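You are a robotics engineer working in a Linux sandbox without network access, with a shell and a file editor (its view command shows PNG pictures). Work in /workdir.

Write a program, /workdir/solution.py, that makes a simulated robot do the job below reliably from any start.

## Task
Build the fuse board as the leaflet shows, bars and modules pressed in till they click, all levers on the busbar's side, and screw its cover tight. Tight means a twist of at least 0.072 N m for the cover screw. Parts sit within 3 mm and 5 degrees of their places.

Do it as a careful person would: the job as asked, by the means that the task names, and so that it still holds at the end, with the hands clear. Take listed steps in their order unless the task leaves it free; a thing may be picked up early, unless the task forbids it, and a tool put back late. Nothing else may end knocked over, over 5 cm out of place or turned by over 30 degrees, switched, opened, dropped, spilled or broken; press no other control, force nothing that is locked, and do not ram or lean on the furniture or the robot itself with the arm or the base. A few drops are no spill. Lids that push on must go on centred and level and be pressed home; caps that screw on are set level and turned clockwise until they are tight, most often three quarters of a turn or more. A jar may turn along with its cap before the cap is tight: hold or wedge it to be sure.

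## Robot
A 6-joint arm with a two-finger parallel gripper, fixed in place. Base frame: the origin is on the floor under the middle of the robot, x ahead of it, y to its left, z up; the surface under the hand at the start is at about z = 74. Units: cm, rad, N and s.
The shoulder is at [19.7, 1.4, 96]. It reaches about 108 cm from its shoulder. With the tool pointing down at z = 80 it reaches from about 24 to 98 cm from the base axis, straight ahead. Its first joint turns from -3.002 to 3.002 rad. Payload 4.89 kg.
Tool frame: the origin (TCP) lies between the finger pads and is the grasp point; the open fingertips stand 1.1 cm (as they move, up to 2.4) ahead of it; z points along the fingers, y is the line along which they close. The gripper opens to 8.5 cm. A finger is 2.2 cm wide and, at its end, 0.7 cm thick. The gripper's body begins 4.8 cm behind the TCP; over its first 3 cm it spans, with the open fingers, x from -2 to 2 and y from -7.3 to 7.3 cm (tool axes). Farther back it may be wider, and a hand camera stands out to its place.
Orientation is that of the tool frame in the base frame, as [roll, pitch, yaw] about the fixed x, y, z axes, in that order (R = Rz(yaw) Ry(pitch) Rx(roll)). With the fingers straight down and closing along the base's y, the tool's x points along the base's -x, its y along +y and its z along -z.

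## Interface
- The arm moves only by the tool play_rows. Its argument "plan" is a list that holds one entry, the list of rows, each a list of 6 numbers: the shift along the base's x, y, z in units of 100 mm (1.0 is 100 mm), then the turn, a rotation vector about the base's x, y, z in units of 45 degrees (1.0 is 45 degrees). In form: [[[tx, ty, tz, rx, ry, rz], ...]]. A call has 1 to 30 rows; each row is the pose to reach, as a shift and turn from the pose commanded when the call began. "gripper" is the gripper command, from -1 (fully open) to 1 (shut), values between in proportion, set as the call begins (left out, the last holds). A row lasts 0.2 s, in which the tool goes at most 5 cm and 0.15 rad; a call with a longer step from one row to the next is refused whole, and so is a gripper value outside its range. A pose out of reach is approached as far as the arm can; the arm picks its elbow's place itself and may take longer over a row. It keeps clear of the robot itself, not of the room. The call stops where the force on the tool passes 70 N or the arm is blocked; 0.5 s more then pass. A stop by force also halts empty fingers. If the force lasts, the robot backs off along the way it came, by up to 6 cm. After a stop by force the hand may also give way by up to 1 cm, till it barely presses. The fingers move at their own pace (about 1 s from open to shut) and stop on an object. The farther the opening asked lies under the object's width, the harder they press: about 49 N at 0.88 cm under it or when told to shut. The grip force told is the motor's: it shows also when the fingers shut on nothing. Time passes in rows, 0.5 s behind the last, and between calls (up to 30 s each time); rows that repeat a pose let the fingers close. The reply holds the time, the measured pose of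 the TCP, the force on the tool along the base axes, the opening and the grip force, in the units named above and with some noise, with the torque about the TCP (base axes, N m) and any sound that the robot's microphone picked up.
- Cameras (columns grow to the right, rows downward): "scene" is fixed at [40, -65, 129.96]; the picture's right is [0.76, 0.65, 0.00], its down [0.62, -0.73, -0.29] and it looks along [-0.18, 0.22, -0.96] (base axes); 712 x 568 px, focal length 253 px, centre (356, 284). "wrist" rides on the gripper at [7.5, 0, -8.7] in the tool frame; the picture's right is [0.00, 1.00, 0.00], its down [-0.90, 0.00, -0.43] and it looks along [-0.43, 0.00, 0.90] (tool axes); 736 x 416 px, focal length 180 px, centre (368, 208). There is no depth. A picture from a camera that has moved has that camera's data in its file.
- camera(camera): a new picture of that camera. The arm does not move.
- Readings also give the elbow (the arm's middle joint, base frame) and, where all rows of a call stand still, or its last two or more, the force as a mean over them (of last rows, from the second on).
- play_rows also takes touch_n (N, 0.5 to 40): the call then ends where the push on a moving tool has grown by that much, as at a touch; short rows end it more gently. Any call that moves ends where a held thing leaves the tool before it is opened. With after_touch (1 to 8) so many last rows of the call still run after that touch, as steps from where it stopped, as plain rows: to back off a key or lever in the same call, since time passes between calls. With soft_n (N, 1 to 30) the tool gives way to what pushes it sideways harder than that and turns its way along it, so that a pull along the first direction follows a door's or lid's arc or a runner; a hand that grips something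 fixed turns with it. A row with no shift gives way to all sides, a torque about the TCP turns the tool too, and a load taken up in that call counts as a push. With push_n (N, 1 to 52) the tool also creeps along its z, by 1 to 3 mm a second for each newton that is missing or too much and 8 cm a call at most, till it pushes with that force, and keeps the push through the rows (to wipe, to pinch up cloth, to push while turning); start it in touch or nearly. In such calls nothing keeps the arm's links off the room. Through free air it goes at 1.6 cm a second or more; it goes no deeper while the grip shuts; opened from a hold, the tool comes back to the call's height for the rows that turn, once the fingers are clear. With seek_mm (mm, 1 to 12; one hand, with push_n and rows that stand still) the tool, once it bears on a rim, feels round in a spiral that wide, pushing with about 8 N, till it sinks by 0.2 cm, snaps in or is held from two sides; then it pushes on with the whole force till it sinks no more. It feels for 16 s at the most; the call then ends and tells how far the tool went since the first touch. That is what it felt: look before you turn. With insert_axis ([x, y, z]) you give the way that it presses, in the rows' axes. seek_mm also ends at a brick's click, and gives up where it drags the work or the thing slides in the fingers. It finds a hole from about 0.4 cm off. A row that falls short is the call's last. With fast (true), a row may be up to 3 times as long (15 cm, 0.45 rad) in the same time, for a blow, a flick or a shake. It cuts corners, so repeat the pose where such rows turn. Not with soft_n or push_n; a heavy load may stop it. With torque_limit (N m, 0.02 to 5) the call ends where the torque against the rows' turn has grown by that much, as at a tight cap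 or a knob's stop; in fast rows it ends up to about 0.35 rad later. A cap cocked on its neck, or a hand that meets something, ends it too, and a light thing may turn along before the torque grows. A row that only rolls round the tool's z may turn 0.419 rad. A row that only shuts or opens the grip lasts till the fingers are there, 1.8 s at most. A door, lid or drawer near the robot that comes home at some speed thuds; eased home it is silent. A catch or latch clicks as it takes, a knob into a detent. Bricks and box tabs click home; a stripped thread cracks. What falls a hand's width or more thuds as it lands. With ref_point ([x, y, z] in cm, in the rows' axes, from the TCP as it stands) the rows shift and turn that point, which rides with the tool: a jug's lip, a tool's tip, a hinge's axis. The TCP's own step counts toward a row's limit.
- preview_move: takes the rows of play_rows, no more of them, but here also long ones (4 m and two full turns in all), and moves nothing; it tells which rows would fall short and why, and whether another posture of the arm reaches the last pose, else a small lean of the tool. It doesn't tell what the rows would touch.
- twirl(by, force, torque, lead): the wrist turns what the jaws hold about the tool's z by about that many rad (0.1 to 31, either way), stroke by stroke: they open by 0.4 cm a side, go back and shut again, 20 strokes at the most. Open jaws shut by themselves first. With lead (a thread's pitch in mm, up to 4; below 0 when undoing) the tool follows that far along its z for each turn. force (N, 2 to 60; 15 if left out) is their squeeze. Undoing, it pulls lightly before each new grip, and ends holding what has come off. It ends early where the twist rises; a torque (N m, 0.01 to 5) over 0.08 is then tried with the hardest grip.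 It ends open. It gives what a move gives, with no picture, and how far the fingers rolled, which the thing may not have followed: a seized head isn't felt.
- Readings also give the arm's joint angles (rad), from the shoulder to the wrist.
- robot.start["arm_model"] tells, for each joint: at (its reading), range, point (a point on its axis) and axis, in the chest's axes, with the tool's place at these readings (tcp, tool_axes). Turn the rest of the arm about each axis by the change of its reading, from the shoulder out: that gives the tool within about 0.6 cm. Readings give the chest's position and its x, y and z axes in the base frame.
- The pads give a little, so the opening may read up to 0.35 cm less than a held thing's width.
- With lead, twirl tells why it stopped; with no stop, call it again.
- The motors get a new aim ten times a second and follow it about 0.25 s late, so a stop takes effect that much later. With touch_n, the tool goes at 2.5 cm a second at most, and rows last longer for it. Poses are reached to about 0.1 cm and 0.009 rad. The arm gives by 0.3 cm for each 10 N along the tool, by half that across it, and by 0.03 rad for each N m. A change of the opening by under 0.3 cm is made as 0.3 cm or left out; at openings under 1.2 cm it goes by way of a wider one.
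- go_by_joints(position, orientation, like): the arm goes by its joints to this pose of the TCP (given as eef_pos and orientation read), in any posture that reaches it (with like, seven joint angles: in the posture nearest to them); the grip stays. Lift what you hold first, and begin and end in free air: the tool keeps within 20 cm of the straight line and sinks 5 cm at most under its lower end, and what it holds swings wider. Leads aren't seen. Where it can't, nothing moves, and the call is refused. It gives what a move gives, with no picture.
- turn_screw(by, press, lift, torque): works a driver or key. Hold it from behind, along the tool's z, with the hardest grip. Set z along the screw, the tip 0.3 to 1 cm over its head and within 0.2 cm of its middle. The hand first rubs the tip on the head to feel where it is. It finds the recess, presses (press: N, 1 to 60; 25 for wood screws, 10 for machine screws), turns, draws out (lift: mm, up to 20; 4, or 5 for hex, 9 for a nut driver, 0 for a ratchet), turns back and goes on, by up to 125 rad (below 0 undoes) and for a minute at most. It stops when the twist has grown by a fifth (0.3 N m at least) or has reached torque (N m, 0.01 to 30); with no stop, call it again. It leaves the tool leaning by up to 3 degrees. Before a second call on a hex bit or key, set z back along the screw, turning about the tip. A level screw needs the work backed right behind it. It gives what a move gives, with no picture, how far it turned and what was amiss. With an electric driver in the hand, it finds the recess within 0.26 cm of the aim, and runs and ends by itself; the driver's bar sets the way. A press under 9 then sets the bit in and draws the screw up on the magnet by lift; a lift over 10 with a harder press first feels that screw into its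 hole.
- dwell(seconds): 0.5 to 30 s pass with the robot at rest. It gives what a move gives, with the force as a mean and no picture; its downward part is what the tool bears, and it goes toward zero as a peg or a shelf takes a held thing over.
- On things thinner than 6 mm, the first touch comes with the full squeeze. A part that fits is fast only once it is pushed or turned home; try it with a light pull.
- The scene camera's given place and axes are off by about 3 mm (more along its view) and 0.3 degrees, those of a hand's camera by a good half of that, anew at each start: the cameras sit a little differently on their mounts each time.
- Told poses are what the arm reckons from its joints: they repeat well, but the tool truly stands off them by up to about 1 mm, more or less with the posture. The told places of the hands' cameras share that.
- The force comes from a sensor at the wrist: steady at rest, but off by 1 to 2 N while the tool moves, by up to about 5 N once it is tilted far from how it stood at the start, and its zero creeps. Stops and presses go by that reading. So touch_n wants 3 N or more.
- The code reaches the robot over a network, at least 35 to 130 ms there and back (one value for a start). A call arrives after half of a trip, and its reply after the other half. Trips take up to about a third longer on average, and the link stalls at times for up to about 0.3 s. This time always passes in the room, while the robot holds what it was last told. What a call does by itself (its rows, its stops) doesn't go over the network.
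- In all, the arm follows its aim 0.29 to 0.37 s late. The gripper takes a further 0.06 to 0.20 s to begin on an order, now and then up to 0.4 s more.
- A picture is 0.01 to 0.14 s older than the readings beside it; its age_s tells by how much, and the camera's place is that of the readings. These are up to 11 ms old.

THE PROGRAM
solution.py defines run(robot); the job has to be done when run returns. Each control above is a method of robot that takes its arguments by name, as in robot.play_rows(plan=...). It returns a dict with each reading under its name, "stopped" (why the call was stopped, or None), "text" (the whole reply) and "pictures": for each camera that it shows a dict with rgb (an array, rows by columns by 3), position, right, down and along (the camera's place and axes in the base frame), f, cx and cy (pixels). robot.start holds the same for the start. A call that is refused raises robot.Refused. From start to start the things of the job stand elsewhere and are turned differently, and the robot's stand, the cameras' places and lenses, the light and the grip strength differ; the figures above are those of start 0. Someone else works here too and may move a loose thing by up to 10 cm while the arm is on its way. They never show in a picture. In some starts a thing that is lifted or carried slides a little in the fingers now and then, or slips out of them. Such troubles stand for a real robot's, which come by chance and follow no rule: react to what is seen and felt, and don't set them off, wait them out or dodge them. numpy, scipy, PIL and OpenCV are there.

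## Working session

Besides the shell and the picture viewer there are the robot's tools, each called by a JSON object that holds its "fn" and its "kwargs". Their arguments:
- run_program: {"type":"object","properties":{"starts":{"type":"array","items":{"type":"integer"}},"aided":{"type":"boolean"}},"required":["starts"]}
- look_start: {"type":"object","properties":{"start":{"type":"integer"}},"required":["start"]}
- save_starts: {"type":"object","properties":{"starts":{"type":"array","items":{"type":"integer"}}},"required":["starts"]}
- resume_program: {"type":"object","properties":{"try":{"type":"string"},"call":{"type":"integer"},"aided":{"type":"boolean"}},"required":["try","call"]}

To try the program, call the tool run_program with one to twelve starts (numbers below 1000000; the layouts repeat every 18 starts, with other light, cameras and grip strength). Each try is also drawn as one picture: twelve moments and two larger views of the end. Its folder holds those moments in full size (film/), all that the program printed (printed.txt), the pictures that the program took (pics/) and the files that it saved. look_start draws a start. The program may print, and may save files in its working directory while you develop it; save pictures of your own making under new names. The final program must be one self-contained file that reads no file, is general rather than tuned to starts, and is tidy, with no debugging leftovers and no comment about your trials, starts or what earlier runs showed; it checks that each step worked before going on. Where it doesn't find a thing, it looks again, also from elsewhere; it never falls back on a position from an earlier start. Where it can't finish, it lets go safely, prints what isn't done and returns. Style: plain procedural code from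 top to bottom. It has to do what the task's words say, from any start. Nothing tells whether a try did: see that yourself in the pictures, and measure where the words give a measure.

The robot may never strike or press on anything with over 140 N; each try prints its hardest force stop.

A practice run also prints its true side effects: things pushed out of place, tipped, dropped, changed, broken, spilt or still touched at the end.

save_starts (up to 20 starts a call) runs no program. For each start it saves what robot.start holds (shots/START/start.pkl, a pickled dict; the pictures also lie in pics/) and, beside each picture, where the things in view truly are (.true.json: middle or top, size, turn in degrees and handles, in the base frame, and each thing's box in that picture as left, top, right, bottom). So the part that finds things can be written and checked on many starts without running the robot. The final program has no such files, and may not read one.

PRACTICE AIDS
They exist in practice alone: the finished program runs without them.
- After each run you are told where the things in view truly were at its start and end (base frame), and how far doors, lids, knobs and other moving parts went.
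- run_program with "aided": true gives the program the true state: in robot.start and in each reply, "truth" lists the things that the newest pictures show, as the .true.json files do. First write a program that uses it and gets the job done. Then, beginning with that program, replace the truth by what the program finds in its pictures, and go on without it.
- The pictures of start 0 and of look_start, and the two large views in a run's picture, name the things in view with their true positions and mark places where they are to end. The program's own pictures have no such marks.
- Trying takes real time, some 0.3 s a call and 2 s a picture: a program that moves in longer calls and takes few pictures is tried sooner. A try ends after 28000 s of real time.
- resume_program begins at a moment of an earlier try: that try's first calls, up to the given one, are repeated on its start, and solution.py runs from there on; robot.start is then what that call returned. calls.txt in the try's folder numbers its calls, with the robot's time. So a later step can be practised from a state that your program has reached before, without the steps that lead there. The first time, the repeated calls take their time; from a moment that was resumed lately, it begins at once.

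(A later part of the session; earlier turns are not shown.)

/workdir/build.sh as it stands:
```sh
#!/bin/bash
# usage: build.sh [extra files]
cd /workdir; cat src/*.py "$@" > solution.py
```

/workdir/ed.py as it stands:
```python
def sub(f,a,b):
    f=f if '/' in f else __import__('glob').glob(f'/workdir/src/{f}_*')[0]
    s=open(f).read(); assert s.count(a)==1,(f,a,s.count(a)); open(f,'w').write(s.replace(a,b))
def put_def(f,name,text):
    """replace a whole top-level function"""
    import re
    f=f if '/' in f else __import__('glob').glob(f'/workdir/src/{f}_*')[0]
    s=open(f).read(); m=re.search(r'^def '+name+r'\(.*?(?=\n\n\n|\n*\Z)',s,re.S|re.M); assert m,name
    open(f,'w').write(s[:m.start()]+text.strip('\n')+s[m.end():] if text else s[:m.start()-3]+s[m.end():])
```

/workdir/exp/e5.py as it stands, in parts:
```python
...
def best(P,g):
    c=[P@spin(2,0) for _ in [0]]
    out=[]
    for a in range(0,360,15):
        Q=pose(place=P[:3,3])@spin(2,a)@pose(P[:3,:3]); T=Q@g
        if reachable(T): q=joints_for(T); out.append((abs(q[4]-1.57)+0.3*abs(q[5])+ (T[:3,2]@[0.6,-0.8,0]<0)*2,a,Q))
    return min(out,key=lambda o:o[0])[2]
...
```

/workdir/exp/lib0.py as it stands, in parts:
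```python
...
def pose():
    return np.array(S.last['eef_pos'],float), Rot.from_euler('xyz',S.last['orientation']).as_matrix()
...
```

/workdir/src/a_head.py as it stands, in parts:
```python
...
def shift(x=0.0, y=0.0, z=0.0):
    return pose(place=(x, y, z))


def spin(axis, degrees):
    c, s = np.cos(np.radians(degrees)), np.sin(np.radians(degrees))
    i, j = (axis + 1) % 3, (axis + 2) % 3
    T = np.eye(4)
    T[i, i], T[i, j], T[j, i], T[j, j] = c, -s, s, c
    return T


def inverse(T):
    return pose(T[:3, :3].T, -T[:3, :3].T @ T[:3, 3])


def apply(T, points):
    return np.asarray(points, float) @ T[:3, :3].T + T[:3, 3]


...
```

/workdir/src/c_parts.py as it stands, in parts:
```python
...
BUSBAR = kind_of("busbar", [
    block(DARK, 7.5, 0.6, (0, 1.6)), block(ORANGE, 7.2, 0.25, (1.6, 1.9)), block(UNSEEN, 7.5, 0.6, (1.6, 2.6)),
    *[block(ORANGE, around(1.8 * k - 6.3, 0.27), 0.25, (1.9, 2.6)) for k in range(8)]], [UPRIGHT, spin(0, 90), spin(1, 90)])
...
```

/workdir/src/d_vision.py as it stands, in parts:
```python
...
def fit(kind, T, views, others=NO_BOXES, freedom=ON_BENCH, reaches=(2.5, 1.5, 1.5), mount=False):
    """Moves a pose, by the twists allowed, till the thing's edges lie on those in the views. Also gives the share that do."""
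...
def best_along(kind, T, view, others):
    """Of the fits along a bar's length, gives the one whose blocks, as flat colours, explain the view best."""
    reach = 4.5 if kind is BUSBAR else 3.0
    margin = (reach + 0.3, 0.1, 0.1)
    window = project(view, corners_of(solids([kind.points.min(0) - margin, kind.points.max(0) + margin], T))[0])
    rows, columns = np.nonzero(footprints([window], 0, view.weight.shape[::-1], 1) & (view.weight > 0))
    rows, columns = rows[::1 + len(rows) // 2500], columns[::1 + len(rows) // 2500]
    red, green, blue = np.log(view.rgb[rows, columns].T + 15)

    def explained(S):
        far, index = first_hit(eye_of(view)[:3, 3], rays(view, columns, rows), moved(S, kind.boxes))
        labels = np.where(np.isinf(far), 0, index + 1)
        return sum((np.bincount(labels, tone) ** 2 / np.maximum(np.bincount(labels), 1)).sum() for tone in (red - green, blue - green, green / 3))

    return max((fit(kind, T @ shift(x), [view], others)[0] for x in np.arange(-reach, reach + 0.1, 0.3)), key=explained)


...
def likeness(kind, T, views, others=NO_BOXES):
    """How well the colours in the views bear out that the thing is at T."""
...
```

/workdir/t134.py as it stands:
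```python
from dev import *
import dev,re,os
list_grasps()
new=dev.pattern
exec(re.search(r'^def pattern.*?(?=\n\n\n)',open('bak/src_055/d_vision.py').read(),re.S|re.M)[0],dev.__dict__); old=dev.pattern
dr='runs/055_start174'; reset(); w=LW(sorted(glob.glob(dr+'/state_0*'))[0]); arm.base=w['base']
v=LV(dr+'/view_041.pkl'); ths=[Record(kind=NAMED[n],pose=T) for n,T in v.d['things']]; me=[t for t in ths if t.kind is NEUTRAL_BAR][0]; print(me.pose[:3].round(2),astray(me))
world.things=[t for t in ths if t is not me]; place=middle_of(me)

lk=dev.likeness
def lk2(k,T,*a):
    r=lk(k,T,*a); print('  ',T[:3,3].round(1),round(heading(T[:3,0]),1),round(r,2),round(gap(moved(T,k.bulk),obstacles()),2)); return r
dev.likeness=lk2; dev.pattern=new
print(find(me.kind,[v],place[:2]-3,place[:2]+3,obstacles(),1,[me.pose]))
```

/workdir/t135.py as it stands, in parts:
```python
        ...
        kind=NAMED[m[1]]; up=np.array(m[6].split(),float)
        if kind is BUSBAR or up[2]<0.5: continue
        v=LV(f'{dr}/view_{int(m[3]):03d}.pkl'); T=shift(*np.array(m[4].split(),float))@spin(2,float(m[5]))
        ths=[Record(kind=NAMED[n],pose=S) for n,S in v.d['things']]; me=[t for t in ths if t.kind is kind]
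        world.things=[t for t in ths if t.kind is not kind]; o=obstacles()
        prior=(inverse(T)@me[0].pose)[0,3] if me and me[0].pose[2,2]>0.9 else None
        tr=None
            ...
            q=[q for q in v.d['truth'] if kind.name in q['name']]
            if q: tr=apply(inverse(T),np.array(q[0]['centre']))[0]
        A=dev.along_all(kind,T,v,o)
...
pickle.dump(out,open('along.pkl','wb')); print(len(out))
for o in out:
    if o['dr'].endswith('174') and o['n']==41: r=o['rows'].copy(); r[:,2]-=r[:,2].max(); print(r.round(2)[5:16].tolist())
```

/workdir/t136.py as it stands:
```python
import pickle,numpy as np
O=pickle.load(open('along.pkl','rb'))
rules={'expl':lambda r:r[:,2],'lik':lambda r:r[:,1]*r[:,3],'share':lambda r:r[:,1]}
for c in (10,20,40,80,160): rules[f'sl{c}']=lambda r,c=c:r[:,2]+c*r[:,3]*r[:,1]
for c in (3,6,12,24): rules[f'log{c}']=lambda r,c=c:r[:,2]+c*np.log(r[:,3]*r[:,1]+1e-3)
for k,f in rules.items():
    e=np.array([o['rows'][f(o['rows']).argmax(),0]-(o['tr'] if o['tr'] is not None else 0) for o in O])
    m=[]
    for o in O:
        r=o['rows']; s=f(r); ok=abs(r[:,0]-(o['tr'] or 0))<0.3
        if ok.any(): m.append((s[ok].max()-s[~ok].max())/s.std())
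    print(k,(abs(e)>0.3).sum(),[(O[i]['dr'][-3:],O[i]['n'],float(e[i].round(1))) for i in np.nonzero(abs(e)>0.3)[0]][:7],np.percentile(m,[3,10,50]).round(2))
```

```bash
cd /workdir && python - <<'E'
s=open('t135.py').read()
s=s.replace("if kind is BUSBAR or up[2]<0.5: continue","if kind is not BUSBAR or abs(up[0])>0.5: continue")
s=s.replace("@spin(2,float(m[5]))","@spin(2,float(m[5]))@(spin(0,90) if up[2]<0.5 else np.eye(4))").replace("me[0].pose[2,2]>0.9","abs(me[0].pose[2,0])<0.1")
s=s.replace("tr=apply(inverse(T),np.array(q[0]['centre']))[0]","tr=apply(inverse(T),np.array(min(q,key=lambda q:np.linalg.norm(q['centre']-T[:3,3]))['centre']))[0]")
s=s[:s.index("for o in out:")]
open('t137.py','w').write(s)
E
python t137.py 2>&1 | tail -3; python t136.py | cut -c1-200
```

```text
95
expl 2 [('t95', 30, -0.6), ('t95', 35, -0.5)] [0.03 0.24 0.57]
lik 0 [] [0.46 0.54 1.25]
share 0 [] [0.55 0.62 1.2 ]
sl10 0 [] [0.07 0.35 0.74]
sl20 0 [] [0.22 0.37 0.82]
sl40 0 [] [0.33 0.41 0.99]
sl80 0 [] [0.37 0.46 1.2 ]
sl160 0 [] [0.41 0.47 1.29]
log3 2 [('t95', 30, -0.6), ('t95', 35, -0.5)] [0.05 0.28 0.64]
log6 0 [] [0.07 0.34 0.71]
log12 0 [] [0.19 0.34 0.77]
log24 0 [] [0.28 0.37 0.89]
```

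```bash
cd /workdir && grep -n "best_along" src/*.py && cat > e6.py <<'E'
from ed import *
sub('d','''    """Of the fits along a bar's length, gives the one whose blocks, as flat colours, explain the view best."""''',
'''    """Of the fits along a bar's length, gives the one that suits the view best: by its edges, its pattern, and its blocks as flat colours."""''')
sub('d','''    return max((fit(kind, T @ shift(x), [view], others)[0] for x in np.arange(-reach, reach + 0.1, 0.3)), key=explained)''',
'''    fits = [fit(kind, T @ shift(x), [view], others) for x in np.arange(-reach, reach + 0.1, 0.3)]
    return max(fits, key=lambda f: explained(f[0]) + 50 * f[1] * likeness(kind, f[0], [view], others))[0]''')
E
python e6.py; python t134.py 2>&1 | tail -4 | cut -c1-120; cat src/g_moves.py | sed -n 1,75p
```

```text
src/d_vision.py:268:def best_along(kind, T, view, others):
src/e_world.py:107:            T, share = fit(kind, best_along(kind, T, sharpest[0], others), sharpest, others, reaches=[1.5])
[(np.float64(0.3469742744716411), array([[ -0.70188978,  -0.71228555,   0.        ,  49.00647544],
       [  0.71228555,  -0.70188978,   0.        , -40.92869151],
       [  0.        ,   0.        ,   1.        ,  74.        ],
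       [  0.        ,   0.        ,   0.        ,   1.        ]]))]


# ---------------------------------------------------------------- picking up and setting down

def hold(thing, grip):
    """Notes what the hand holds, if anything, and its pose in the tool frame."""
    arm.held, arm.grip, arm.slipped = thing, grip, False
    arm.load = moved(grip, thing.kind.bulk) if thing else NO_BOXES


def height_over(T):
    return arm.at[2, 3] - T[2, 3]


def squeeze(kind, width, least=0.2):
    """Closes the fingers on a thing as hard as carrying it needs; long things need the most.
    Returns whether they met it before the least opening; closing further on a thing that lies askew would shoot it out."""
    step = 0.9 if kind.radius > 7 else 0.4
    for opening in np.arange(width - step, -step, -step):
        set_opening(opening, 3)
        if arm.reply["grip_force"] > 15 or arm.opening < least:
            break
    return arm.opening > least


def pick(thing, grasp, opening):
    """Takes a thing off the bench, after a last look at it."""
    arm.heard = ""
    set_opening(FULL_OPENING)
    travel(hover(thing.pose @ grasp.pose))
    if not refit(thing, look()):
        raise Trouble(f"the {thing.kind.name} is no longer where it was seen")
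    T = thing.pose @ grasp.pose
    set_opening(opening)
    settle(raised(T, height_over(T)))
    if not feel(raised(T, 1.8)):
        settle(raised(T, 1.8))
        if not feel(raised(T, 0.4 * grasp.grope), 4, 0.2) and grasp.grope and feel(raised(T, -0.4), 3, 0.05):
            glide(raised(arm.aim, 0.06))
    if abs(height_over(T)) > 0.35:
        raise Trouble(f"the fingers did not get down beside the {thing.kind.name}")
    x, _, z = np.zeros(3) if grasp.grope else apply(inverse(arm.at), T[:3, 3])
    if not squeeze(thing.kind, grasp.width, grasp.width - 0.45) or arm.opening > grasp.width + 0.3:
        set_opening(opening, 2)
        world.screw_shift = min(world.screw_shift + 0.07 * grasp.grope, 0.22)
        raise Trouble(f"the fingers missed the {thing.kind.name}")
    hold(thing, shift(x, 0, z) @ inverse(grasp.pose))
    if thing.kind is DRIVER and world.home is None:
        world.home = thing.pose
    arm.width, arm.back = arm.opening, Record(place=thing.pose, release=opening, grip=arm.grip)
    glide(raised(arm.aim, 2), 0.5)
    check_hold()


def still_held():
    return arm.held is not None and not arm.slipped and arm.opening > 0.2 and arm.reply["grip_force"] > 2


def check_hold():
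    if not still_held() or arm.opening < 0.8 * arm.width - 0.2:
        raise Trouble(f"the {arm.held.kind.name} slipped")


def check_grip(view):
    """Corrects the pose of the held thing in the fingers. A slide is taken for true only if it suits the view much better."""
    check_hold()
    kind, twists = arm.held.kind, np.kron(np.eye(2), arm.at[:3, :3].T)
    if kind in (SCREW, DRIVER):
        return
    T, share = fit(kind, arm.at @ arm.grip, [view], freedom=twists[:2])
    slid, better = fit(kind, align(kind, T, [view], NO_BOXES, 1.0, twists[::2]), [view], freedom=twists[[0, 1, 2, 4]])
    if max(share, better - 0.1) > 0.4:
        hold(arm.held, inverse(arm.at) @ (slid if better > share + 0.2 else T))
```

```bash
cd /workdir && grep -n "def play" -A22 src/b_arm.py | head -40; ./build.sh exp/trace.py; python -c "
import ast;ast.parse(open('solution.py').read());print('ok')"; cp -r src bak/src_056; df -h /workdir | tail -1
```

```text
96:def play(poses, **options):
97-    """Moves the tool through the poses, one to a row. Returns whether it got to the last one."""
98-    for first in range(0, len(poses), 30):
99-        part = poses[first:first + 30]
100-        rows = [np.r_[(T[:3, 3] - arm.aim[:3, 3]) / 10, rotation_vector(T[:3, :3] @ arm.aim[:3, :3].T) / (np.pi / 4)].tolist()
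101-                for T in part]
102-        try:
103-            note(arm.robot.play_rows(plan=[rows], **options))
104-        except arm.robot.Refused as refusal:
105-            raise Trouble(f"a move was refused: {refusal}")
106-        if arm.reply["stopped"] or "out of reach" in arm.reply["text"]:
107-            arm.aim = arm.at
108-            if arm.held and "left the tool" in str(arm.reply["stopped"]):
109-                arm.slipped = True
110-                check_hold()
111-            return False
112-        arm.aim = part[-1]
113-    return True
114-
115-
116-def line(A, B, step=4.0):
117-    way, turn = B[:3, 3] - A[:3, 3], rotation_vector(B[:3, :3] @ A[:3, :3].T)
118-    count = max(1, int(np.ceil(max(np.linalg.norm(way) / step, np.linalg.norm(turn) / 0.12))))
ok
/dev/vda        252G  9.2G   73G  12% /
```

{"fn": "run_program", "kwargs": {"starts": [180,181,182,183,184,185,186,187,188,189]}}

```text
start 180: the program ran to its end; ended at 3068 s after 1262 calls; force stops 0; side effects: none; picture: runs/056_start180/film.png
truly, at the start (base frame, cm): fuse board case middle [63.1, -48.6, 77.7], turned 126.0 degrees; cable entry middle [54.0, -28.2, 75.7], turned -23.0 degrees; cable entry middle [68.0, -10.4, 75.7], turned 38.0 degrees; fuse board cover middle [85.8, -29.3, 75.3], turned -132.0 degrees; earth bar middle [20.3, -69.7, 74.6], turned 73.0 degrees; neutral bar middle [14.8, -64.8, 74.6], turned 39.0 degrees; busbar middle [45.0, -35.2, 75.3], turned -138.0 degrees; main switch middle [32.8, -51.8, 75.8], turned 105.0 degrees; earth leakage switch middle [32.7, -86.7, 75.8], turned -102.0 degrees; orange lever breaker middle [30.7, -67.8, 77.9], turned -133.0 degrees; orange lever breaker middle [43.0, -59.6, 77.9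], turned -122.0 degrees; blue lever breaker middle [52.2, -62.1, 77.9], turned -132.0 degrees; blue lever breaker middle [44.4, -71.5, 77.9], turned -148.0 degrees; green lever breaker middle [48.7, -84.2, 77.9], turned -166.0 degrees; green lever breaker middle [37.9, -63.2, 77.9], turned -145.0 degrees; blanking module middle [65.5, -23.0, 74.9], turned 29.0 degrees
truly, at the end (base frame, cm): fuse board case middle [63.1, -48.5, 77.7], turned 126.0 degrees; cable entry middle [51.6, -49.4, 79.7], turned -54.0 degrees; cable entry middle [58.6, -59.2, 79.7], turned -54.0 degrees; fuse board cover middle [63.1, -48.5, 81.9], turned 126.0 degrees; main switch middle [58.4, -42.0, 80.4], turned 126.0 degrees; earth leakage switch middle [60.5, -44.9, 80.4], turned 126.0 degrees; orange lever breaker middle [63.1, -48.5, 80.4], turned 126.0 degrees; orange lever breaker middle [62.1, -47.1, 80.4], turned 126.0 degrees; blue lever breaker middle [64.2, -50.0, 80.4], turned 126.0 degrees; blue lever breaker middle [65.2, -51.5, 80.4], turned 126.0 degrees; green lever breaker middle [67.3, -54.4, 80.4], turned 126.0 degrees; green lever breaker middle [66.3, -52.9, 80.4], turned 126.0 degrees; blanking module middle [68.4, -55.8, 80.0], turned 126.0 degrees; yellow screwdriver middle [82.2, -11.0, 75.5], turned -132.0 degrees; screw holder middle [77.8, -6.4, 74.6], turned -135.0 degrees
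Trouble: the fingers missed the screw.
The fuse board is built, its cover is screwed tight, and the screwdriver is back in its place.

start 181: the program ran to its end; ended at 6366 s after 2455 calls; force stops 0; side effects: none; picture: runs/056_start181/film.png
truly, at the start (base frame, cm): fuse board case middle [58.8, -36.4, 77.7], turned 145.0 degrees; cable entry middle [35.0, -38.7, 75.7], turned -136.0 degrees; cable entry middle [55.2, -12.2, 75.7], turned -150.0 degrees; fuse board cover middle [87.3, -13.1, 75.3], turned -135.0 degrees; earth bar middle [31.3, -51.2, 74.6], turned -152.0 degrees; neutral bar middle [39.8, -80.7, 74.6], turned -142.0 degrees; busbar middle [35.7, -26.0, 74.6], turned -124.0 degrees; main switch middle [38.8, -45.6, 77.9], turned -145.0 degrees; earth leakage switch middle [53.7, -72.1, 75.8], turned 77.0 degrees; orange lever breaker middle [29.3, -62.2, 77.9], turned -119.0 degrees; orange lever breaker middle [48.0, -54.1, 77.9], turned -135.0 degrees; blue lever breaker middle [40.4, -57.2, 77.9], turned -134.0 degrees; blue lever breaker middle [26.7, -68.4, 77.9], turned -147.0 degrees; green lever breaker middle [40.2, -63.5, 77.9], turned -121.0 degrees; green lever breaker middle [28.6, -41.7, 77.9], turned -132.0 degrees; blanking module middle [64.8, -10.6, 74.9], turned -136.0 degrees
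truly, at the end (base frame, cm): fuse board case middle [55.7, -39.0, 77.7], turned 156.0 degrees; cable entry middle [46.2, -45.7, 79.7], turned -24.0 degrees; cable entry middle [57.1, -50.5, 79.7], turned 156.0 degrees; fuse board cover middle [55.7, -39.0, 81.9], turned 156.0 degrees; main switch middle [48.3, -35.8, 80.4], turned 156.0 degrees; earth leakage switch middle [51.6, -37.2, 80.4], turned 156.0 degrees; orange lever breaker middle [54.0, -38.3, 80.4], turned 156.0 degrees; orange lever breaker middle [55.7, -39.0, 80.4], turned 156.0 degrees; blue lever breaker middle [57.3, -39.8, 80.4], turned 156.0 degrees; blue lever breaker middle [59.0, -40.5, 80.4], turned 156.0 degrees; green lever breaker middle [62.3, -41.9, 80.4], turned 156.0 degrees; green lever breaker middle [60.6, -41.2, 80.4], turned 156.0 degrees; blanking module middle [63.9, -42.7, 80.0], turned 156.0 degrees; yellow screwdriver middle [79.7, -10.7, 75.5], turned 77.0 degrees; screw holder middle [74.2, 4.2, 74.6], turned -135.0 degrees; fuse board leaflet middle [82.1, -58.0, 87.3], turned -133.0 degrees
Trouble: the fingers did not get down beside the cover.
Trouble: the cover did not go into its place.
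Trouble: the screwdriver found no screw in the hole.
Trouble: the screwdriver found no screw in the hole.
Trouble: the fingers missed the screw.
Trouble: the fingers missed the screw.
Trouble: the fingers missed the screw.
Trouble: the fingers missed the screw.
Trouble: the fingers missed the screw.
Trouble: there is no way to take the screw.
Trouble: the fingers missed the screw.
Trouble: the fingers missed the screw.
Not done: tightening the screws, putting the screwdriver back.

start 182: the program ran to its end; ended at 3943 s after 1462 calls; force stops 0; side effects: none; picture: runs/056_start182/film.png
truly, at the start (base frame, cm): fuse board case middle [63.9, -38.5, 77.7], turned -133.0 degrees; cable entry middle [34.4, -46.6, 75.7], turned 12.0 degrees; cable entry middle [51.2, -20.2, 75.7], turned 1.0 degrees; fuse board cover middle [96.1, -17.0, 75.3], turned 54.0 degrees; earth bar middle [17.2, -58.2, 74.6], turned 129.0 degrees; neutral bar middle [30.1, -58.3, 74.6], turned -112.0 degrees; busbar middle [51.2, -27.1, 75.3], turned -130.0 degrees; main switch middle [46.1, -52.7, 75.8], turned 174.0 degrees; earth leakage switch middle [56.2, -74.1, 75.8], turned 39.0 degrees; orange lever breaker middle [25.5, -63.8, 77.9], turned -139.0 degrees; orange lever breaker middle [54.6, -60.5, 77.9], turned -102.0 degrees; blue lever breaker middle [38.3, -54.4, 77.9], turned -137.0 degrees; blue lever breaker middle [37.8, -75.2, 77.9], turned -103.0 degrees; green lever breaker middle [44.1, -65.6, 77.9], turned -137.0 degrees; green lever breaker middle [40.1, -68.3, 77.9], turned -131.0 degrees; blanking module middle [63.8, -16.1, 74.9], turned -166.0 degrees
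truly, at the end (base frame, cm): fuse board case middle [63.8, -38.5, 77.7], turned -133.0 degrees; fuse board cover middle [63.8, -38.5, 81.9], turned -133.0 degrees; main switch middle [58.4, -44.4, 80.4], turned -133.0 degrees; earth leakage switch middle [60.8, -41.8, 80.4], turned -133.0 degrees; orange lever breaker middle [62.6, -39.8, 80.4], turned -133.0 degrees; orange lever breaker middle [63.8, -38.5, 80.4], turned -133.0 degrees; blue lever breaker middle [65.1, -37.1, 80.4], turned -133.0 degrees; blue lever breaker middle [66.3, -35.8, 80.4], turned -132.0 degrees; green lever breaker middle [67.5, -34.5, 80.4], turned -133.0 degrees; green lever breaker middle [68.7, -33.2, 80.4], turned -133.0 degrees; blanking module middle [69.9, -31.8, 80.0], turned 48.0 degrees; yellow screwdriver middle [82.0, -4.9, 75.5], turned -141.0 degrees; screw holder middle [77.8, 0.7, 74.6], turned -135.0 degrees
Trouble: the fingers did not get down beside the neutral bar.
Trouble: the fingers did not get down beside the neutral bar.
The fuse board is built, its cover is screwed tight, and the screwdriver is back in its place.

start 183: the program ran to its end; ended at 3837 s after 1492 calls; force stops 0; side effects: none; picture: runs/056_start183/film.png
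truly, at the start (base frame, cm): fuse board case middle [68.4, -45.2, 77.7], turned -137.0 degrees; cable entry middle [73.1, -14.1, 75.7], turned -10.0 degrees; cable entry middle [66.3, -22.5, 75.7], turned 52.0 degrees; fuse board cover middle [98.5, -24.0, 75.3], turned -125.0 degrees; earth bar middle [34.4, -57.6, 74.6], turned 28.0 degrees; neutral bar middle [20.4, -73.9, 74.6], turned 75.0 degrees; busbar middle [45.5, -45.6, 74.6], turned -132.0 degrees; main switch middle [47.7, -55.1, 75.8], turned -127.0 degrees; earth leakage switch middle [33.7, -85.2, 75.8], turned -61.0 degrees; orange lever breaker middle [28.7, -66.5, 77.9], turned -133.0 degrees; orange lever breaker middle [71.5, -68.5, 77.9], turned -123.0 degrees; blue lever breaker middle [47.8, -74.2, 77.9], turned -155.0 degrees; blue lever breaker middle [38.8, -75.7, 77.9], turned -145.0 degrees; green lever breaker middle [65.2, -82.9, 77.9], turned -144.0 degrees; green lever breaker middle [39.0, -67.1, 77.9], turned -154.0 degrees; blanking module middle [84.0, -54.8, 74.9], turned 10.0 degrees
truly, at the end (base frame, cm): fuse board case middle [68.7, -45.5, 77.7], turned -137.0 degrees; fuse board cover middle [68.7, -45.5, 81.9], turned -137.0 degrees; main switch middle [62.8, -51.1, 80.4], turned -136.0 degrees; earth leakage switch middle [65.4, -48.6, 80.4], turned -136.0 degrees; orange lever breaker middle [67.4, -46.7, 80.4], turned -136.0 degrees; orange lever breaker middle [68.7, -45.5, 80.4], turned -136.0 degrees; blue lever breaker middle [71.3, -43.0, 80.4], turned -137.0 degrees; blue lever breaker middle [70.0, -44.3, 80.4], turned -137.0 degrees; green lever breaker middle [73.9, -40.5, 80.4], turned -137.0 degrees; green lever breaker middle [72.6, -41.8, 80.4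], turned -137.0 degrees; blanking module middle [75.2, -39.3, 80.0], turned 44.0 degrees; cover screw middle [77.2, -37.4, 81.3], turned 88.0 degrees; yellow screwdriver middle [84.4, -15.5, 75.5], turned -135.0 degrees; screw holder middle [81.3, -9.9, 74.6], turned -135.0 degrees
Trouble: the earth leakage switch slipped.
Trouble: the screw slipped.
Trouble: the screwdriver slipped.
The fuse board is built, its cover is screwed tight, and the screwdriver is back in its place.

start 184: the program ran to its end; ended at 3242 s after 1232 calls; force stops 0; side effects: none; picture: runs/056_start184/film.png
truly, at the start (base frame, cm): fuse board case middle [65.3, -38.3, 77.7], turned -134.0 degrees; cable entry middle [45.1, -35.2, 75.7], turned -117.0 degrees; cable entry middle [52.2, -23.3, 75.7], turned 178.0 degrees; fuse board cover middle [91.8, -19.6, 75.3], turned -138.0 degrees; earth bar middle [19.9, -64.3, 74.6], turned 5.0 degrees; neutral bar middle [55.7, -77.4, 74.6], turned -55.0 degrees; busbar middle [33.8, -48.7, 74.6], turned -159.0 degrees; main switch middle [52.5, -53.6, 77.9], turned 52.0 degrees; earth leakage switch middle [58.4, -67.5, 75.8], turned -57.0 degrees; orange lever breaker middle [29.8, -67.5, 77.9], turned -132.0 degrees; orange lever breaker middle [48.0, -58.6, 77.9], turned -134.0 degrees; blue lever breaker middle [41.2, -58.2, 77.9], turned -132.0 degrees; blue lever breaker middle [36.8, -76.9, 77.9], turned -101.0 degrees; green lever breaker middle [45.3, -67.8, 77.9], turned -140.0 degrees; green lever breaker middle [34.3, -63.4, 77.9], turned -131.0 degrees; blanking module middle [58.2, -17.7, 74.9], turned -130.0 degrees
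truly, at the end (base frame, cm): fuse board case middle [65.3, -38.3, 77.7], turned -134.0 degrees; fuse board cover middle [65.3, -38.4, 81.9], turned -134.0 degrees; main switch middle [59.7, -44.2, 80.4], turned -134.0 degrees; earth leakage switch middle [62.2, -41.6, 80.4], turned -134.0 degrees; orange lever breaker middle [64.1, -39.6, 80.4], turned -134.0 degrees; orange lever breaker middle [65.3, -38.3, 80.4], turned -134.0 degrees; blue lever breaker middle [66.6, -37.0, 80.4], turned -134.0 degrees; blue lever breaker middle [67.8, -35.7, 80.4], turned -134.0 degrees; green lever breaker middle [70.3, -33.1, 80.4], turned -134.0 degrees; green lever breaker middle [69.1, -34.4, 80.4], turned -134.0 degrees; blanking module middle [71.6, -31.8, 80.0], turned 46.0 degrees; yellow screwdriver middle [83.8, -5.8, 75.5], turned -137.0 degrees; screw holder middle [77.8, 0.7, 74.6], turned -135.0 degrees
The fuse board is built, its cover is screwed tight, and the screwdriver is back in its place.

start 185: the program ran to its end; ended at 4106 s after 1648 calls; force stops 0; side effects: none; picture: runs/056_start185/film.png
truly, at the start (base frame, cm): fuse board case middle [49.4, -51.2, 77.7], turned -135.0 degrees; cable entry middle [29.2, -62.4, 75.7], turned 167.0 degrees; cable entry middle [78.5, -8.6, 75.7], turned 147.0 degrees; fuse board cover middle [84.2, -29.0, 75.3], turned 36.0 degrees; earth bar middle [36.4, -81.3, 74.6], turned -38.0 degrees; neutral bar middle [24.4, -56.7, 74.6], turned 86.0 degrees; busbar middle [38.0, -40.8, 74.6], turned -144.0 degrees; main switch middle [8.5, -79.9, 75.8], turned 14.0 degrees; earth leakage switch middle [17.6, -91.2, 75.8], turned 177.0 degrees; orange lever breaker middle [18.4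, -78.3, 77.9], turned -124.0 degrees; orange lever breaker middle [42.9, -73.1, 77.9], turned -163.0 degrees; blue lever breaker middle [26.2, -67.7, 77.9], turned -135.0 degrees; blue lever breaker middle [30.8, -96.2, 77.9], turned -111.0 degrees; green lever breaker middle [35.0, -90.9, 77.9], turned -111.0 degrees; green lever breaker middle [14.9, -65.5, 77.9], turned -123.0 degrees; blanking module middle [54.1, -25.5, 74.9], turned 33.0 degrees
truly, at the end (base frame, cm): fuse board case middle [49.4, -51.2, 77.7], turned -135.0 degrees; fuse board cover middle [49.4, -51.2, 81.9], turned -135.0 degrees; main switch middle [43.7, -56.9, 80.4], turned -135.0 degrees; earth leakage switch middle [46.2, -54.4, 80.4], turned -135.0 degrees; orange lever breaker middle [48.1, -52.5, 80.4], turned -135.0 degrees; orange lever breaker middle [49.4, -51.2, 80.4], turned -135.0 degrees; blue lever breaker middle [50.7, -49.9, 80.4], turned -135.0 degrees; blue lever breaker middle [51.9, -48.7, 80.4], turned -135.0 degrees; green lever breaker middle [54.5, -46.1, 80.4], turned -135.0 degrees; green lever breaker middle [53.2, -47.4, 80.4], turned -135.0 degrees; blanking module middle [55.8, -44.9, 80.0], turned 45.0 degrees; cover screw middle [57.7, -42.9, 81.3], turned -163.0 degrees; yellow screwdriver middle [70.8, -19.5, 75.5], turned -132.0 degrees; screw holder middle [63.6, -13.4, 74.6], turned -135.0 degrees
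Trouble: the screw was not found.
The fuse board is built, its cover is screwed tight, and the screwdriver is back in its place.

start 186: the program ran to its end; ended at 3283 s after 1270 calls; force stops 0; side effects: none; picture: runs/056_start186/film.png
truly, at the start (base frame, cm): fuse board case middle [55.9, -52.0, 77.7], turned -141.0 degrees; cable entry middle [50.9, -30.0, 75.7], turned 73.0 degrees; cable entry middle [60.7, -28.5, 75.7], turned 101.0 degrees; fuse board cover middle [88.1, -27.5, 75.3], turned 157.0 degrees; earth bar middle [29.2, -51.8, 74.6], turned -15.0 degrees; neutral bar middle [16.6, -67.0, 74.6], turned 179.0 degrees; busbar middle [40.4, -42.2, 74.6], turned -118.0 degrees; main switch middle [34.4, -60.5, 77.9], turned -133.0 degrees; earth leakage switch middle [17.3, -86.0, 75.8], turned 4.0 degrees; orange lever breaker middle [20.7, -58.5, 77.9], turned -162.0 degrees; orange lever breaker middle [47.3, -70.3, 77.9], turned -131.0 degrees; blue lever breaker middle [29.7, -65.2, 77.9], turned -126.0 degrees; blue lever breaker middle [40.9, -79.0, 77.9], turned -136.0 degrees; green lever breaker middle [39.5, -88.7, 77.9], turned -140.0 degrees; green lever breaker middle [27.6, -78.6, 77.9], turned -126.0 degrees; blanking module middle [55.3, -19.7, 74.9], turned 117.0 degrees
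truly, at the end (base frame, cm): fuse board case middle [56.0, -52.1, 77.7], turned -142.0 degrees; fuse board cover middle [56.0, -52.1, 81.9], turned -142.0 degrees; main switch middle [49.6, -57.1, 80.4], turned -142.0 degrees; earth leakage switch middle [52.4, -54.9, 80.4], turned -142.0 degrees; orange lever breaker middle [54.6, -53.2, 80.4], turned -142.0 degrees; orange lever breaker middle [56.0, -52.1, 80.4], turned -142.0 degrees; blue lever breaker middle [57.4, -51.0, 80.4], turned -142.0 degrees; blue lever breaker middle [58.8, -49.9, 80.4], turned -142.0 degrees; green lever breaker middle [61.6, -47.6, 80.4], turned -142.0 degrees; green lever breaker middle [60.2, -48.8, 80.4], turned -142.0 degrees; blanking module middle [63.0, -46.5, 80.0], turned -142.0 degrees; cover screw middle [65.1, -44.8, 81.3], turned 53.0 degrees; yellow screwdriver middle [73.3, -13.0, 75.5], turned -140.0 degrees; screw holder middle [67.2, -9.9, 74.6], turned -135.0 degrees
Trouble: the orange lever breaker slipped.
Trouble: the screw slipped.
The fuse board is built, its cover is screwed tight, and the screwdriver is back in its place.

start 187: the program ran to its end; ended at 4741 s after 1842 calls; force stops 0; side effects: none; picture: runs/056_start187/film.png
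truly, at the start (base frame, cm): fuse board case middle [57.8, -34.9, 77.7], turned -143.0 degrees; cable entry middle [63.7, -8.5, 75.7], turned -113.0 degrees; cable entry middle [50.7, -13.2, 75.7], turned 140.0 degrees; fuse board cover middle [89.2, -7.9, 75.3], turned 38.0 degrees; earth bar middle [27.3, -44.6, 74.6], turned -48.0 degrees; neutral bar middle [13.1, -54.6, 74.6], turned -170.0 degrees; busbar middle [40.2, -24.6, 74.6], turned 50.0 degrees; main switch middle [32.5, -39.8, 77.9], turned -148.0 degrees; earth leakage switch middle [23.8, -71.1, 75.8], turned 88.0 degrees; orange lever breaker middle [27.4, -57.4, 77.9], turned -133.0 degrees; orange lever breaker middle [42.0, -47.5, 77.9], turned -117.0 degrees; blue lever breaker middle [37.3, -49.9, 77.9], turned -127.0 degrees; blue lever breaker middle [49.5, -67.6, 77.9], turned -148.0 degrees; green lever breaker middle [34.8, -67.6, 77.9], turned -103.0 degrees; green lever breaker middle [36.0, -59.4, 77.9], turned -145.0 degrees; blanking module middle [56.5, -5.5, 74.9], turned -2.0 degrees
truly, at the end (base frame, cm): fuse board case middle [57.7, -35.0, 77.7], turned -143.0 degrees; fuse board cover middle [57.7, -35.0, 81.9], turned -143.0 degrees; main switch middle [51.2, -39.8, 80.4], turned -143.0 degrees; earth leakage switch middle [54.1, -37.7, 80.4], turned -143.0 degrees; orange lever breaker middle [57.7, -35.0, 80.4], turned -143.0 degrees; orange lever breaker middle [56.3, -36.1, 80.4], turned -143.0 degrees; blue lever breaker middle [59.1, -33.9, 80.4], turned -143.0 degrees; blue lever breaker middle [60.6, -32.8, 80.4], turned -143.0 degrees; green lever breaker middle [63.5, -30.7, 80.4], turned -143.0 degrees; green lever breaker middle [62.0, -31.7, 80.4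], turned -143.0 degrees; blanking module middle [64.9, -29.6, 80.0], turned -143.0 degrees; yellow screwdriver middle [73.4, 2.4, 75.5], turned -136.0 degrees; screw holder middle [70.7, 7.8, 74.6], turned -135.0 degrees
Trouble: the fingers did not get down beside the busbar.
Trouble: the busbar slipped.
Trouble: the earth bar is no longer where it was seen.
Trouble: the earth bar is no longer where it was seen.
Trouble: the main switch slipped.
Trouble: the orange lever breaker did not go into its place.
Trouble: the screwdriver is sliding out of the fingers.
Trouble: the screwdriver is sliding out of the fingers.
Trouble: the screwdriver is sliding out of the fingers.
The fuse board is built, its cover is screwed tight, and the screwdriver is back in its place.

start 188: the program ran to its end; ended at 2177 s after 750 calls; force stops 0; side effects: none; picture: runs/056_start188/film.png
truly, at the start (base frame, cm): fuse board case middle [57.7, -45.4, 77.7], turned -138.0 degrees; cable entry middle [65.3, -19.1, 75.7], turned -123.0 degrees; cable entry middle [69.1, -9.2, 75.7], turned -122.0 degrees; fuse board cover middle [95.1, -20.3, 75.3], turned 125.0 degrees; earth bar middle [21.2, -56.7, 74.6], turned -76.0 degrees; neutral bar middle [36.5, -39.9, 74.6], turned 137.0 degrees; busbar middle [46.7, -34.0, 75.3], turned -124.0 degrees; main switch middle [29.5, -49.5, 75.8], turned -110.0 degrees; earth leakage switch middle [19.7, -71.0, 75.8], turned -130.0 degrees; orange lever breaker middle [28.0, -67.4, 77.9], turned -153.0 degrees; orange lever breaker middle [42.3, -57.2, 77.9], turned -132.0 degrees; blue lever breaker middle [41.5, -66.1, 77.9], turned -135.0 degrees; blue lever breaker middle [43.2, -83.7, 77.9], turned -131.0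 degrees; green lever breaker middle [41.9, -74.5, 77.9], turned -157.0 degrees; green lever breaker middle [30.8, -63.1, 77.9], turned -135.0 degrees; blanking module middle [81.5, -32.2, 74.9], turned -31.0 degrees
truly, at the end (base frame, cm): fuse board case middle [57.7, -45.4, 77.7], turned -138.0 degrees; cable entry middle [65.3, -19.1, 75.7], turned -123.0 degrees; cable entry middle [68.8, -9.1, 75.7], turned -114.0 degrees; fuse board cover middle [84.2, -12.7, 76.7], turned -180.0 degrees; earth bar middle [21.2, -56.7, 74.6], turned -76.0 degrees; neutral bar middle [81.9, -20.7, 76.0], turned -81.0 degrees; busbar middle [54.7, -39.5, 78.5], turned -138.0 degrees; main switch middle [29.5, -49.5, 75.8], turned -110.0 degrees; earth leakage switch middle [19.7, -71.0, 75.8], turned -130.0 degrees; orange lever breaker middle [28.0, -67.4, 77.9], turned -153.0 degrees; orange lever breaker middle [42.3, -57.2, 77.9], turned -132.0 degrees; blue lever breaker middle [41.5, -66.1, 77.9], turned -135.0 degrees; blue lever breaker middle [43.2, -83.7, 77.9], turned -131.0 degrees; green lever breaker middle [41.9, -74.5, 77.9], turned -157.0 degrees; green lever breaker middle [30.8, -63.1, 77.9], turned -135.0 degrees; blanking module middle [81.5, -32.2, 74.9], turned -31.0 degrees
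Trouble: the neutral bar did not come down on the bench.
Trouble: the neutral bar did not come down on the bench.
Trouble: the neutral bar did not come down on the bench.
Trouble: the neutral bar did not come down on the bench.
Trouble: the fingers did not get down beside the neutral bar.
Trouble: the fingers did not get down beside the neutral bar.
Trouble: the fingers did not get down beside the neutral bar.
Trouble: the fingers did not get down beside the neutral bar.
Trouble: the neutral bar could not be turned the right way.
Trouble: the fingers did not get down beside the neutral bar.
Not done: fitting the neutral bar, fitting the earth bar, fitting the cable entry, fitting the main switch, fitting the earth leakage switch, fitting the orange lever breaker, fitting the blue lever breaker, fitting the green lever breaker, fitting the blanking module, fitting the cover, fitting the screw, tightening the screws, putting the screwdriver back.

start 189: the program ran to its end; ended at 4011 s after 1460 calls; force stops 0; side effects: none; picture: runs/056_start189/film.png
truly, at the start (base frame, cm): fuse board case middle [63.3, -44.6, 77.7], turned -138.0 degrees; cable entry middle [60.2, -26.4, 75.7], turned -112.0 degrees; cable entry middle [52.8, -23.8, 75.7], turned 43.0 degrees; fuse board cover middle [85.0, -21.8, 75.3], turned -129.0 degrees; earth bar middle [28.8, -47.6, 74.6], turned -24.0 degrees; neutral bar middle [40.1, -93.4, 74.6], turned 98.0 degrees; busbar middle [42.0, -38.0, 74.6], turned 86.0 degrees; main switch middle [14.9, -68.1, 75.8], turned 15.0 degrees; earth leakage switch middle [20.0, -55.0, 75.8], turned 124.0 degrees; orange lever breaker middle [29.3, -65.6, 77.9], turned -135.0 degrees; orange lever breaker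 middle [50.4, -61.0, 77.9], turned -139.0 degrees; blue lever breaker middle [35.3, -57.3, 77.9], turned -120.0 degrees; blue lever breaker middle [28.2, -70.9, 77.9], turned -129.0 degrees; green lever breaker middle [38.6, -73.1, 77.9], turned -114.0 degrees; green lever breaker middle [32.4, -61.8, 77.9], turned -137.0 degrees; blanking module middle [62.9, -7.2, 74.9], turned 98.0 degrees
truly, at the end (base frame, cm): fuse board case middle [63.3, -44.7, 77.7], turned -137.0 degrees; fuse board cover middle [63.3, -44.7, 81.9], turned -138.0 degrees; main switch middle [57.4, -50.2, 80.4], turned -137.0 degrees; earth leakage switch middle [60.0, -47.7, 80.4], turned -137.0 degrees; orange lever breaker middle [62.0, -45.9, 80.4], turned -138.0 degrees; orange lever breaker middle [63.3, -44.7, 80.4], turned -138.0 degrees; blue lever breaker middle [64.7, -43.5, 80.4], turned -138.0 degrees; blue lever breaker middle [66.0, -42.2, 80.4], turned -137.0 degrees; green lever breaker middle [68.6, -39.8, 80.4], turned -138.0 degrees; green lever breaker middle [67.3, -41.0, 80.4], turned -138.0 degrees; blanking module middle [70.0, -38.6, 80.0], turned 42.0 degrees; cover screw middle [72.0, -36.8, 81.3], turned 51.0 degrees; yellow screwdriver middle [77.2, -7.7, 75.5], turned -136.0 degrees; screw holder middle [74.2, -2.8, 74.6], turned -135.0 degrees
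Trouble: the earth bar slipped.
Trouble: the screwdriver is sliding out of the fingers.
The fuse board is built, its cover is screwed tight, and the screwdriver is back in its place.
```

```bash
cd /workdir && ./lg 056_start188 150 420 150 | grep -v "touch\|grip \[" | tail -75
```

```text
 164 tap 0.45 at [-1.84 -5.98 3.7 ] F [-0.5 -0.4 0.3]
 167 tap 0.08 at [-1.83 -6.39 3.33] F [ 0.7 -0.8 0.3]
 172 . [ 54.63 -39.49 80.46] F [ 0.6 0.42 15.15] w 1.21 None ['heard: snap']
 173 press True z 6.46
 173 seat busbar h -0.04 off [-0.02 0.01]
 177 install DONE busbar t 378 real 569 cpu 96 mem 507
 187 album 4 True [0.72, 0.72] view 77 moved [-0.06 0.04] 0.0 
 189 confirm neutral bar True view 78 [ 35.63 -40.76 74.6 ] yaw 137.5 up [0. 1. 0.] 
 189 plan neutral bar last False w 8.0 back [0. 0.71 0.71] open 8.5/8.5 to [ 87.01 -17.98 74. ] yaw 135.0 up [0. 0. 1.] q [-0.6 1. 1.3 2.5 0.8 1.8]
 192 refit neutral bar True 0.62 view 79 moved [0.05 0.03] 0.3 
 199 pick neutral bar w 7.99 grip 18.1
 203 put TROUBLE the neutral bar did not come down on the bench
 203 install TROUBLE the neutral bar did not come down on the bench
 215 recover done
 217 album 1 True [0.78, 0.78] view 82 moved [-0.04 -0.01] 0.0 
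 219 confirm neutral bar True view 83 [ 35.52 -40.63 74.6 ] yaw 137.7 up [0. 1. 0.] 
 219 plan neutral bar last False w 8.0 back [0. 0.71 0.71] open 8.5/8.5 to [ 87.01 -17.98 74. ] yaw 165.0 up [0. 0. 1.] q [-0.6 1.1 0.9 1.7 0.8 1.1]
 222 refit neutral bar True 0.69 view 84 moved [0.08 0.01] 0.2 
 229 pick neutral bar w 7.99 grip 18.7
 233 put TROUBLE the neutral bar did not come down on the bench
 233 install TROUBLE the neutral bar did not come down on the bench
 245 recover done
 247 album 1 True [0.78, 0.78] view 87 moved [0.02 0.01] 0.0 
 249 confirm neutral bar True view 88 [ 35.47 -40.64 74.6 ] yaw 137.8 up [0. 1. 0.] 
 249 plan neutral bar last False w 8.0 back [0. 0.71 0.71] open 8.5/8.5 to [ 81.01 -18.98 74. ] yaw 165.0 up [0. 0. 1.] q [-0.7 1. 1.1 1.8 0.9 1. ]
 252 refit neutral bar True 0.71 view 89 moved [0.03 0.07] 0.1 
 259 pick neutral bar w 7.99 grip 18.5
 263 put TROUBLE the neutral bar did not come down on the bench
 263 install TROUBLE the neutral bar did not come down on the bench
 275 recover done
 277 album 1 True [0.8, 0.8] view 92 moved [ 0. -0.] 0.0 
 285 any 1 neutral bar bench 4 score 1.02 [ 11.9 -18.6 0.5] tilt 93 
 287 confirm neutral bar True view 97 [ 35.42 -40.6 74.6 ] yaw 138.0 up [0. 1. 0.] 
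 287 find_again neutral bar True astray False [ 11.9 -18.6 0.6] tilt 90
 287 plan neutral bar last False w 8.0 back [0. 0.71 0.71] open 8.5/8.5 to [ 81.01 -18.98 74. ] yaw 150.0 up [0. 0. 1.] q [-0.7 0.9 1.4 2.2 0.8 -1.8]
 291 refit neutral bar True 0.93 view 98 moved [-0.06 0.05] 0.0 
 298 pick neutral bar w 7.99 grip 19.0
 302 put TROUBLE the neutral bar did not come down on the bench
 302 install TROUBLE the neutral bar did not come down on the bench
 314 recover done
 316 album 1 True [0.79, 0.79] view 101 moved [-0. 0.01] 0.0 
 324 any 2 neutral bar bench 4 score 1.00 [ 12. -18.7 0.6] tilt 99 
 324 find_again neutral bar True astray True [ 12. -18.7 0.6] tilt 99
 332 pinch neutral bar cost 3.6 open 4.2 lean 9 h -0.22 w 2.56
 345 rescue neutral bar done astray True
 349 any 3 neutral bar bench 2 score 0.45 [-41.9 5. 2.5] tilt 25 
 349 find_again neutral bar True astray True [-41.9 5. 2.5] tilt 25
 355 nudge neutral bar cost 0.7 by [-2.8 -2.8]
 355 rescue neutral bar done astray True
 359 any 4 neutral bar bench 2 score 0.58 [-41.7 6.6 1.7] tilt 11 
 359 find_again neutral bar True astray True [-41.7 6.6 1.7] tilt 11
 366 pinch TROUBLE the fingers did not get down beside the neutral bar
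 366 rescue TROUBLE the fingers did not get down beside the neutral bar
 366 install TROUBLE the fingers did not get down beside the neutral bar
 367 recover done
 369 album 1 True [0.8, 0.8] view 111 moved [ 0.01 -0.01] 0.0 
 373 any 5 neutral bar bench 2 score 0.67 [-41.4 8.8 1.1] tilt 2 
 376 confirm neutral bar False view 114 [ 93.06 -22.19 74.54] yaw 126.0 up [-0.14 -0.14 0.98] 
 376 find_again neutral bar True astray True [-41.4 8.8 1.1] tilt 2
 382 nudge neutral bar cost 1.0 by [ 2.8 -2.8]
 382 rescue neutral bar done astray True
 386 any 6 neutral bar bench 2 score 0.49 [-41.8 6.3 1.2] tilt 5 
 389 confirm neutral bar False view 117 [ 90.02 -23.9 74.07] yaw 124.8 up [-0.02 0.04 1. ] 
 389 find_again neutral bar True astray True [-41.8 6.3 1.2] tilt 5
 395 nudge neutral bar cost 0.9 by [ 2.8 -2.8]
 395 rescue neutral bar done astray True
 399 any 7 neutral bar bench 2 score 0.42 [-41.8 4.2 1.7] tilt 20 
 399 find_again neutral bar True astray True [-41.8 4.2 1.7] tilt 20
 407 pinch TROUBLE the fingers did not get down beside the neutral bar
 407 rescue TROUBLE the fingers did not get down beside the neutral bar
 407 install TROUBLE the fingers did not get down beside the neutral bar
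 408 recover done
 411 album 1 True [0.76, 0.76] view 120 moved [-0.02 -0.03] 0.0 
 415 any 8 neutral bar bench 2 score 0.45 [-41.4 9. 1.6] tilt 13 
 415 find_again neutral bar True astray True [-41.4 9. 1.6] tilt 13
```

```bash
cd /workdir && sed -n 76,218p src/g_moves.py
```

```text
def let_go(opening):
    """Takes the load off the fingers, opens them and lifts the hand clear."""
    arm.held.pose = arm.at @ arm.grip
    hold(None, None)
    play([arm.aim] * 2)
    set_opening(opening, 3)
    glide(raised(arm.aim, 2), 0.5)
    glide(hover(arm.aim))


def lower(place, opening, anyway=False):
    """Lowers the held thing on to its place on the bench, and lets it go."""
    thing, T = arm.held, place @ inverse(arm.grip)
    touched = height_over(T) > 0.9 and feel(raised(T, 0.8)) or feel(raised(T, -0.6), 3, 0.08)
    check_hold()
    if "out of reach" in arm.reply["text"] or not (anyway or touched and height_over(T) < 0.8):
        raise Trouble(f"the {thing.kind.name} did not come down on the bench")
    glide(raised(arm.aim, 0.05))
    let_go(opening)
    thing.pose = shift(*(thing.pose - place)[:2, 3]) @ place


def put(place, opening, anyway=False):
    """Carries the held thing to a place on the bench and sets it down."""
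    travel(hover(place @ inverse(arm.grip)))
    check_grip(look())
    T = place @ inverse(arm.grip)
    settle(raised(T, height_over(T)))
    lower(place, opening, anyway)


def set_back():
    """Puts the held thing down where it was taken from."""
    glide(hover(arm.aim), 1.0)
    if arm.held.kind is DRIVER and degrees_between(arm.grip, arm.back.grip) > 5:
        lay_driver()
    else:
        put(arm.back.place, arm.back.release, anyway=True)


def pinch(thing, grasp):
    """Grips a thing where it lies, and notes a free place to set it down."""
    T, place = grasp.tool, place_to_lay(thing, grasp.tool, grasp.opening)
    if place is None:
        raise Trouble(f"there is no free place for the {thing.kind.name}")
    start = shift(*3 * way_in(T)) @ T
    set_opening(grasp.opening)
    travel(hover(start))
    settle(raised(start, height_over(start)))
    if not feel(start):
        settle(start)
        if feel(shift(*-(0.8 if thing.kind in (SCREW, DRIVER) else 0.2) * way_in(T)) @ T, 3, 0.1):
            glide(raised(arm.aim, 0.06))
    if height_over(T) > 0.7:
        raise Trouble(f"the fingers did not get down beside the {thing.kind.name}")
    if not squeeze(thing.kind, grasp.width):
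        set_opening(grasp.opening, 2)
        world.misses, world.gone = world.misses + [middle_of(thing)], world.gone + [thing]
        raise Trouble(f"the fingers missed the {thing.kind.name}")
    hold(thing, inverse(arm.at) @ thing.pose)
    arm.width, arm.back = arm.opening, Record(place=place, release=grasp.opening, grip=arm.grip)


def nudge(thing, drag):
    """Drags a thing a little way with the fingertips, out of a spot where it is hard to take."""
    if np.isinf(drag.cost):
        raise Trouble(f"there is no way to take the {thing.kind.name}")
    set_opening(NEARLY_SHUT)
    travel(raised(drag.tool, 3))
    if feel(raised(drag.tool, -1), 3, 0.1):
        feel(drag.way @ arm.aim, 10, 0.2)
    glide(raised(arm.aim, 2), 0.5)
    glide(hover(arm.aim))
    thing.pose = raised(drag.way @ thing.pose, 0.15)


def rescue(thing):
    """Brings a thing that the usual grasps can't take to a free place, or at least to a better one."""
    grasp = best_pinch(thing, obstacles(thing))
    doubt = grasp.cost + 30 * (world.whim * world.dice.random() > 0.6)
    if doubt > 8 and (drag := plan_nudge(thing)).cost + 3 <= doubt:
        nudge(thing, drag)
        return
    pinch(thing, grasp)
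    glide(raised(arm.aim, 0.2))
    if feel(raised(arm.aim, 3), 10 if thing.kind is COVER else 7, 0.2):
        glide(thing.pose @ inverse(arm.grip), 0.3)
        let_go(grasp.opening)
        raise Trouble(f"the {thing.kind.name} is stuck")
    set_back()


def recover():
    """Gets the hand empty and clear after a trouble, and looks for what has slipped out of it."""
    for _ in range(3):
        try:
            if still_held():
                set_back()
        except Trouble as trouble:
            print(f"Trouble: {trouble}.")
    lost = arm.held
    if still_held():
        feel(raised(arm.at, -30))
    if lost:
        let_go(arm.width + 1.0)
    glide(hover(arm.aim), 1.0)
    if lost:
        find_again(lost)
    find_the_gone()


def make_room(thing, goals, fitting):
    """Moves a loose part that alone keeps a thing from being taken. Returns whether there was one."""
    place = middle_of(thing)
    parts = [t for t in world.things if t is not thing and t.kind.grasps and t.kind is not DRIVER and not astray(t)]
    for part in sorted(parts, key=lambda t: np.linalg.norm(middle_of(t) - place))[:6]:
        if plan(thing, goals, fitting, without=part):
            locate(part)
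            transfer = plan(part, shun=place)
            if transfer:
                pick(part, transfer.grasp, transfer.opening)
                put(transfer.place, transfer.release)
                locate(part)
                return True
    return False


def fetch(thing, goals, fitting):
    """Takes a thing up with a grasp that brings it to one of the goals, turning it over on the way as needed."""
    for _ in range(9):
        locate(thing)
        mark_gone([world.view], middle_of(thing))
        find_the_gone()
        transfer = not astray(thing) and plan(thing, goals, fitting)
        if not transfer:
            if astray(thing) or not make_room(thing, goals, fitting):
                rescue(thing)
            continue
        pick(thing, transfer.grasp, transfer.opening)
        if transfer.last:
            return transfer
        put(transfer.place, transfer.release)
    raise Trouble(f"the {thing.kind.name} could not be turned the right way")
```

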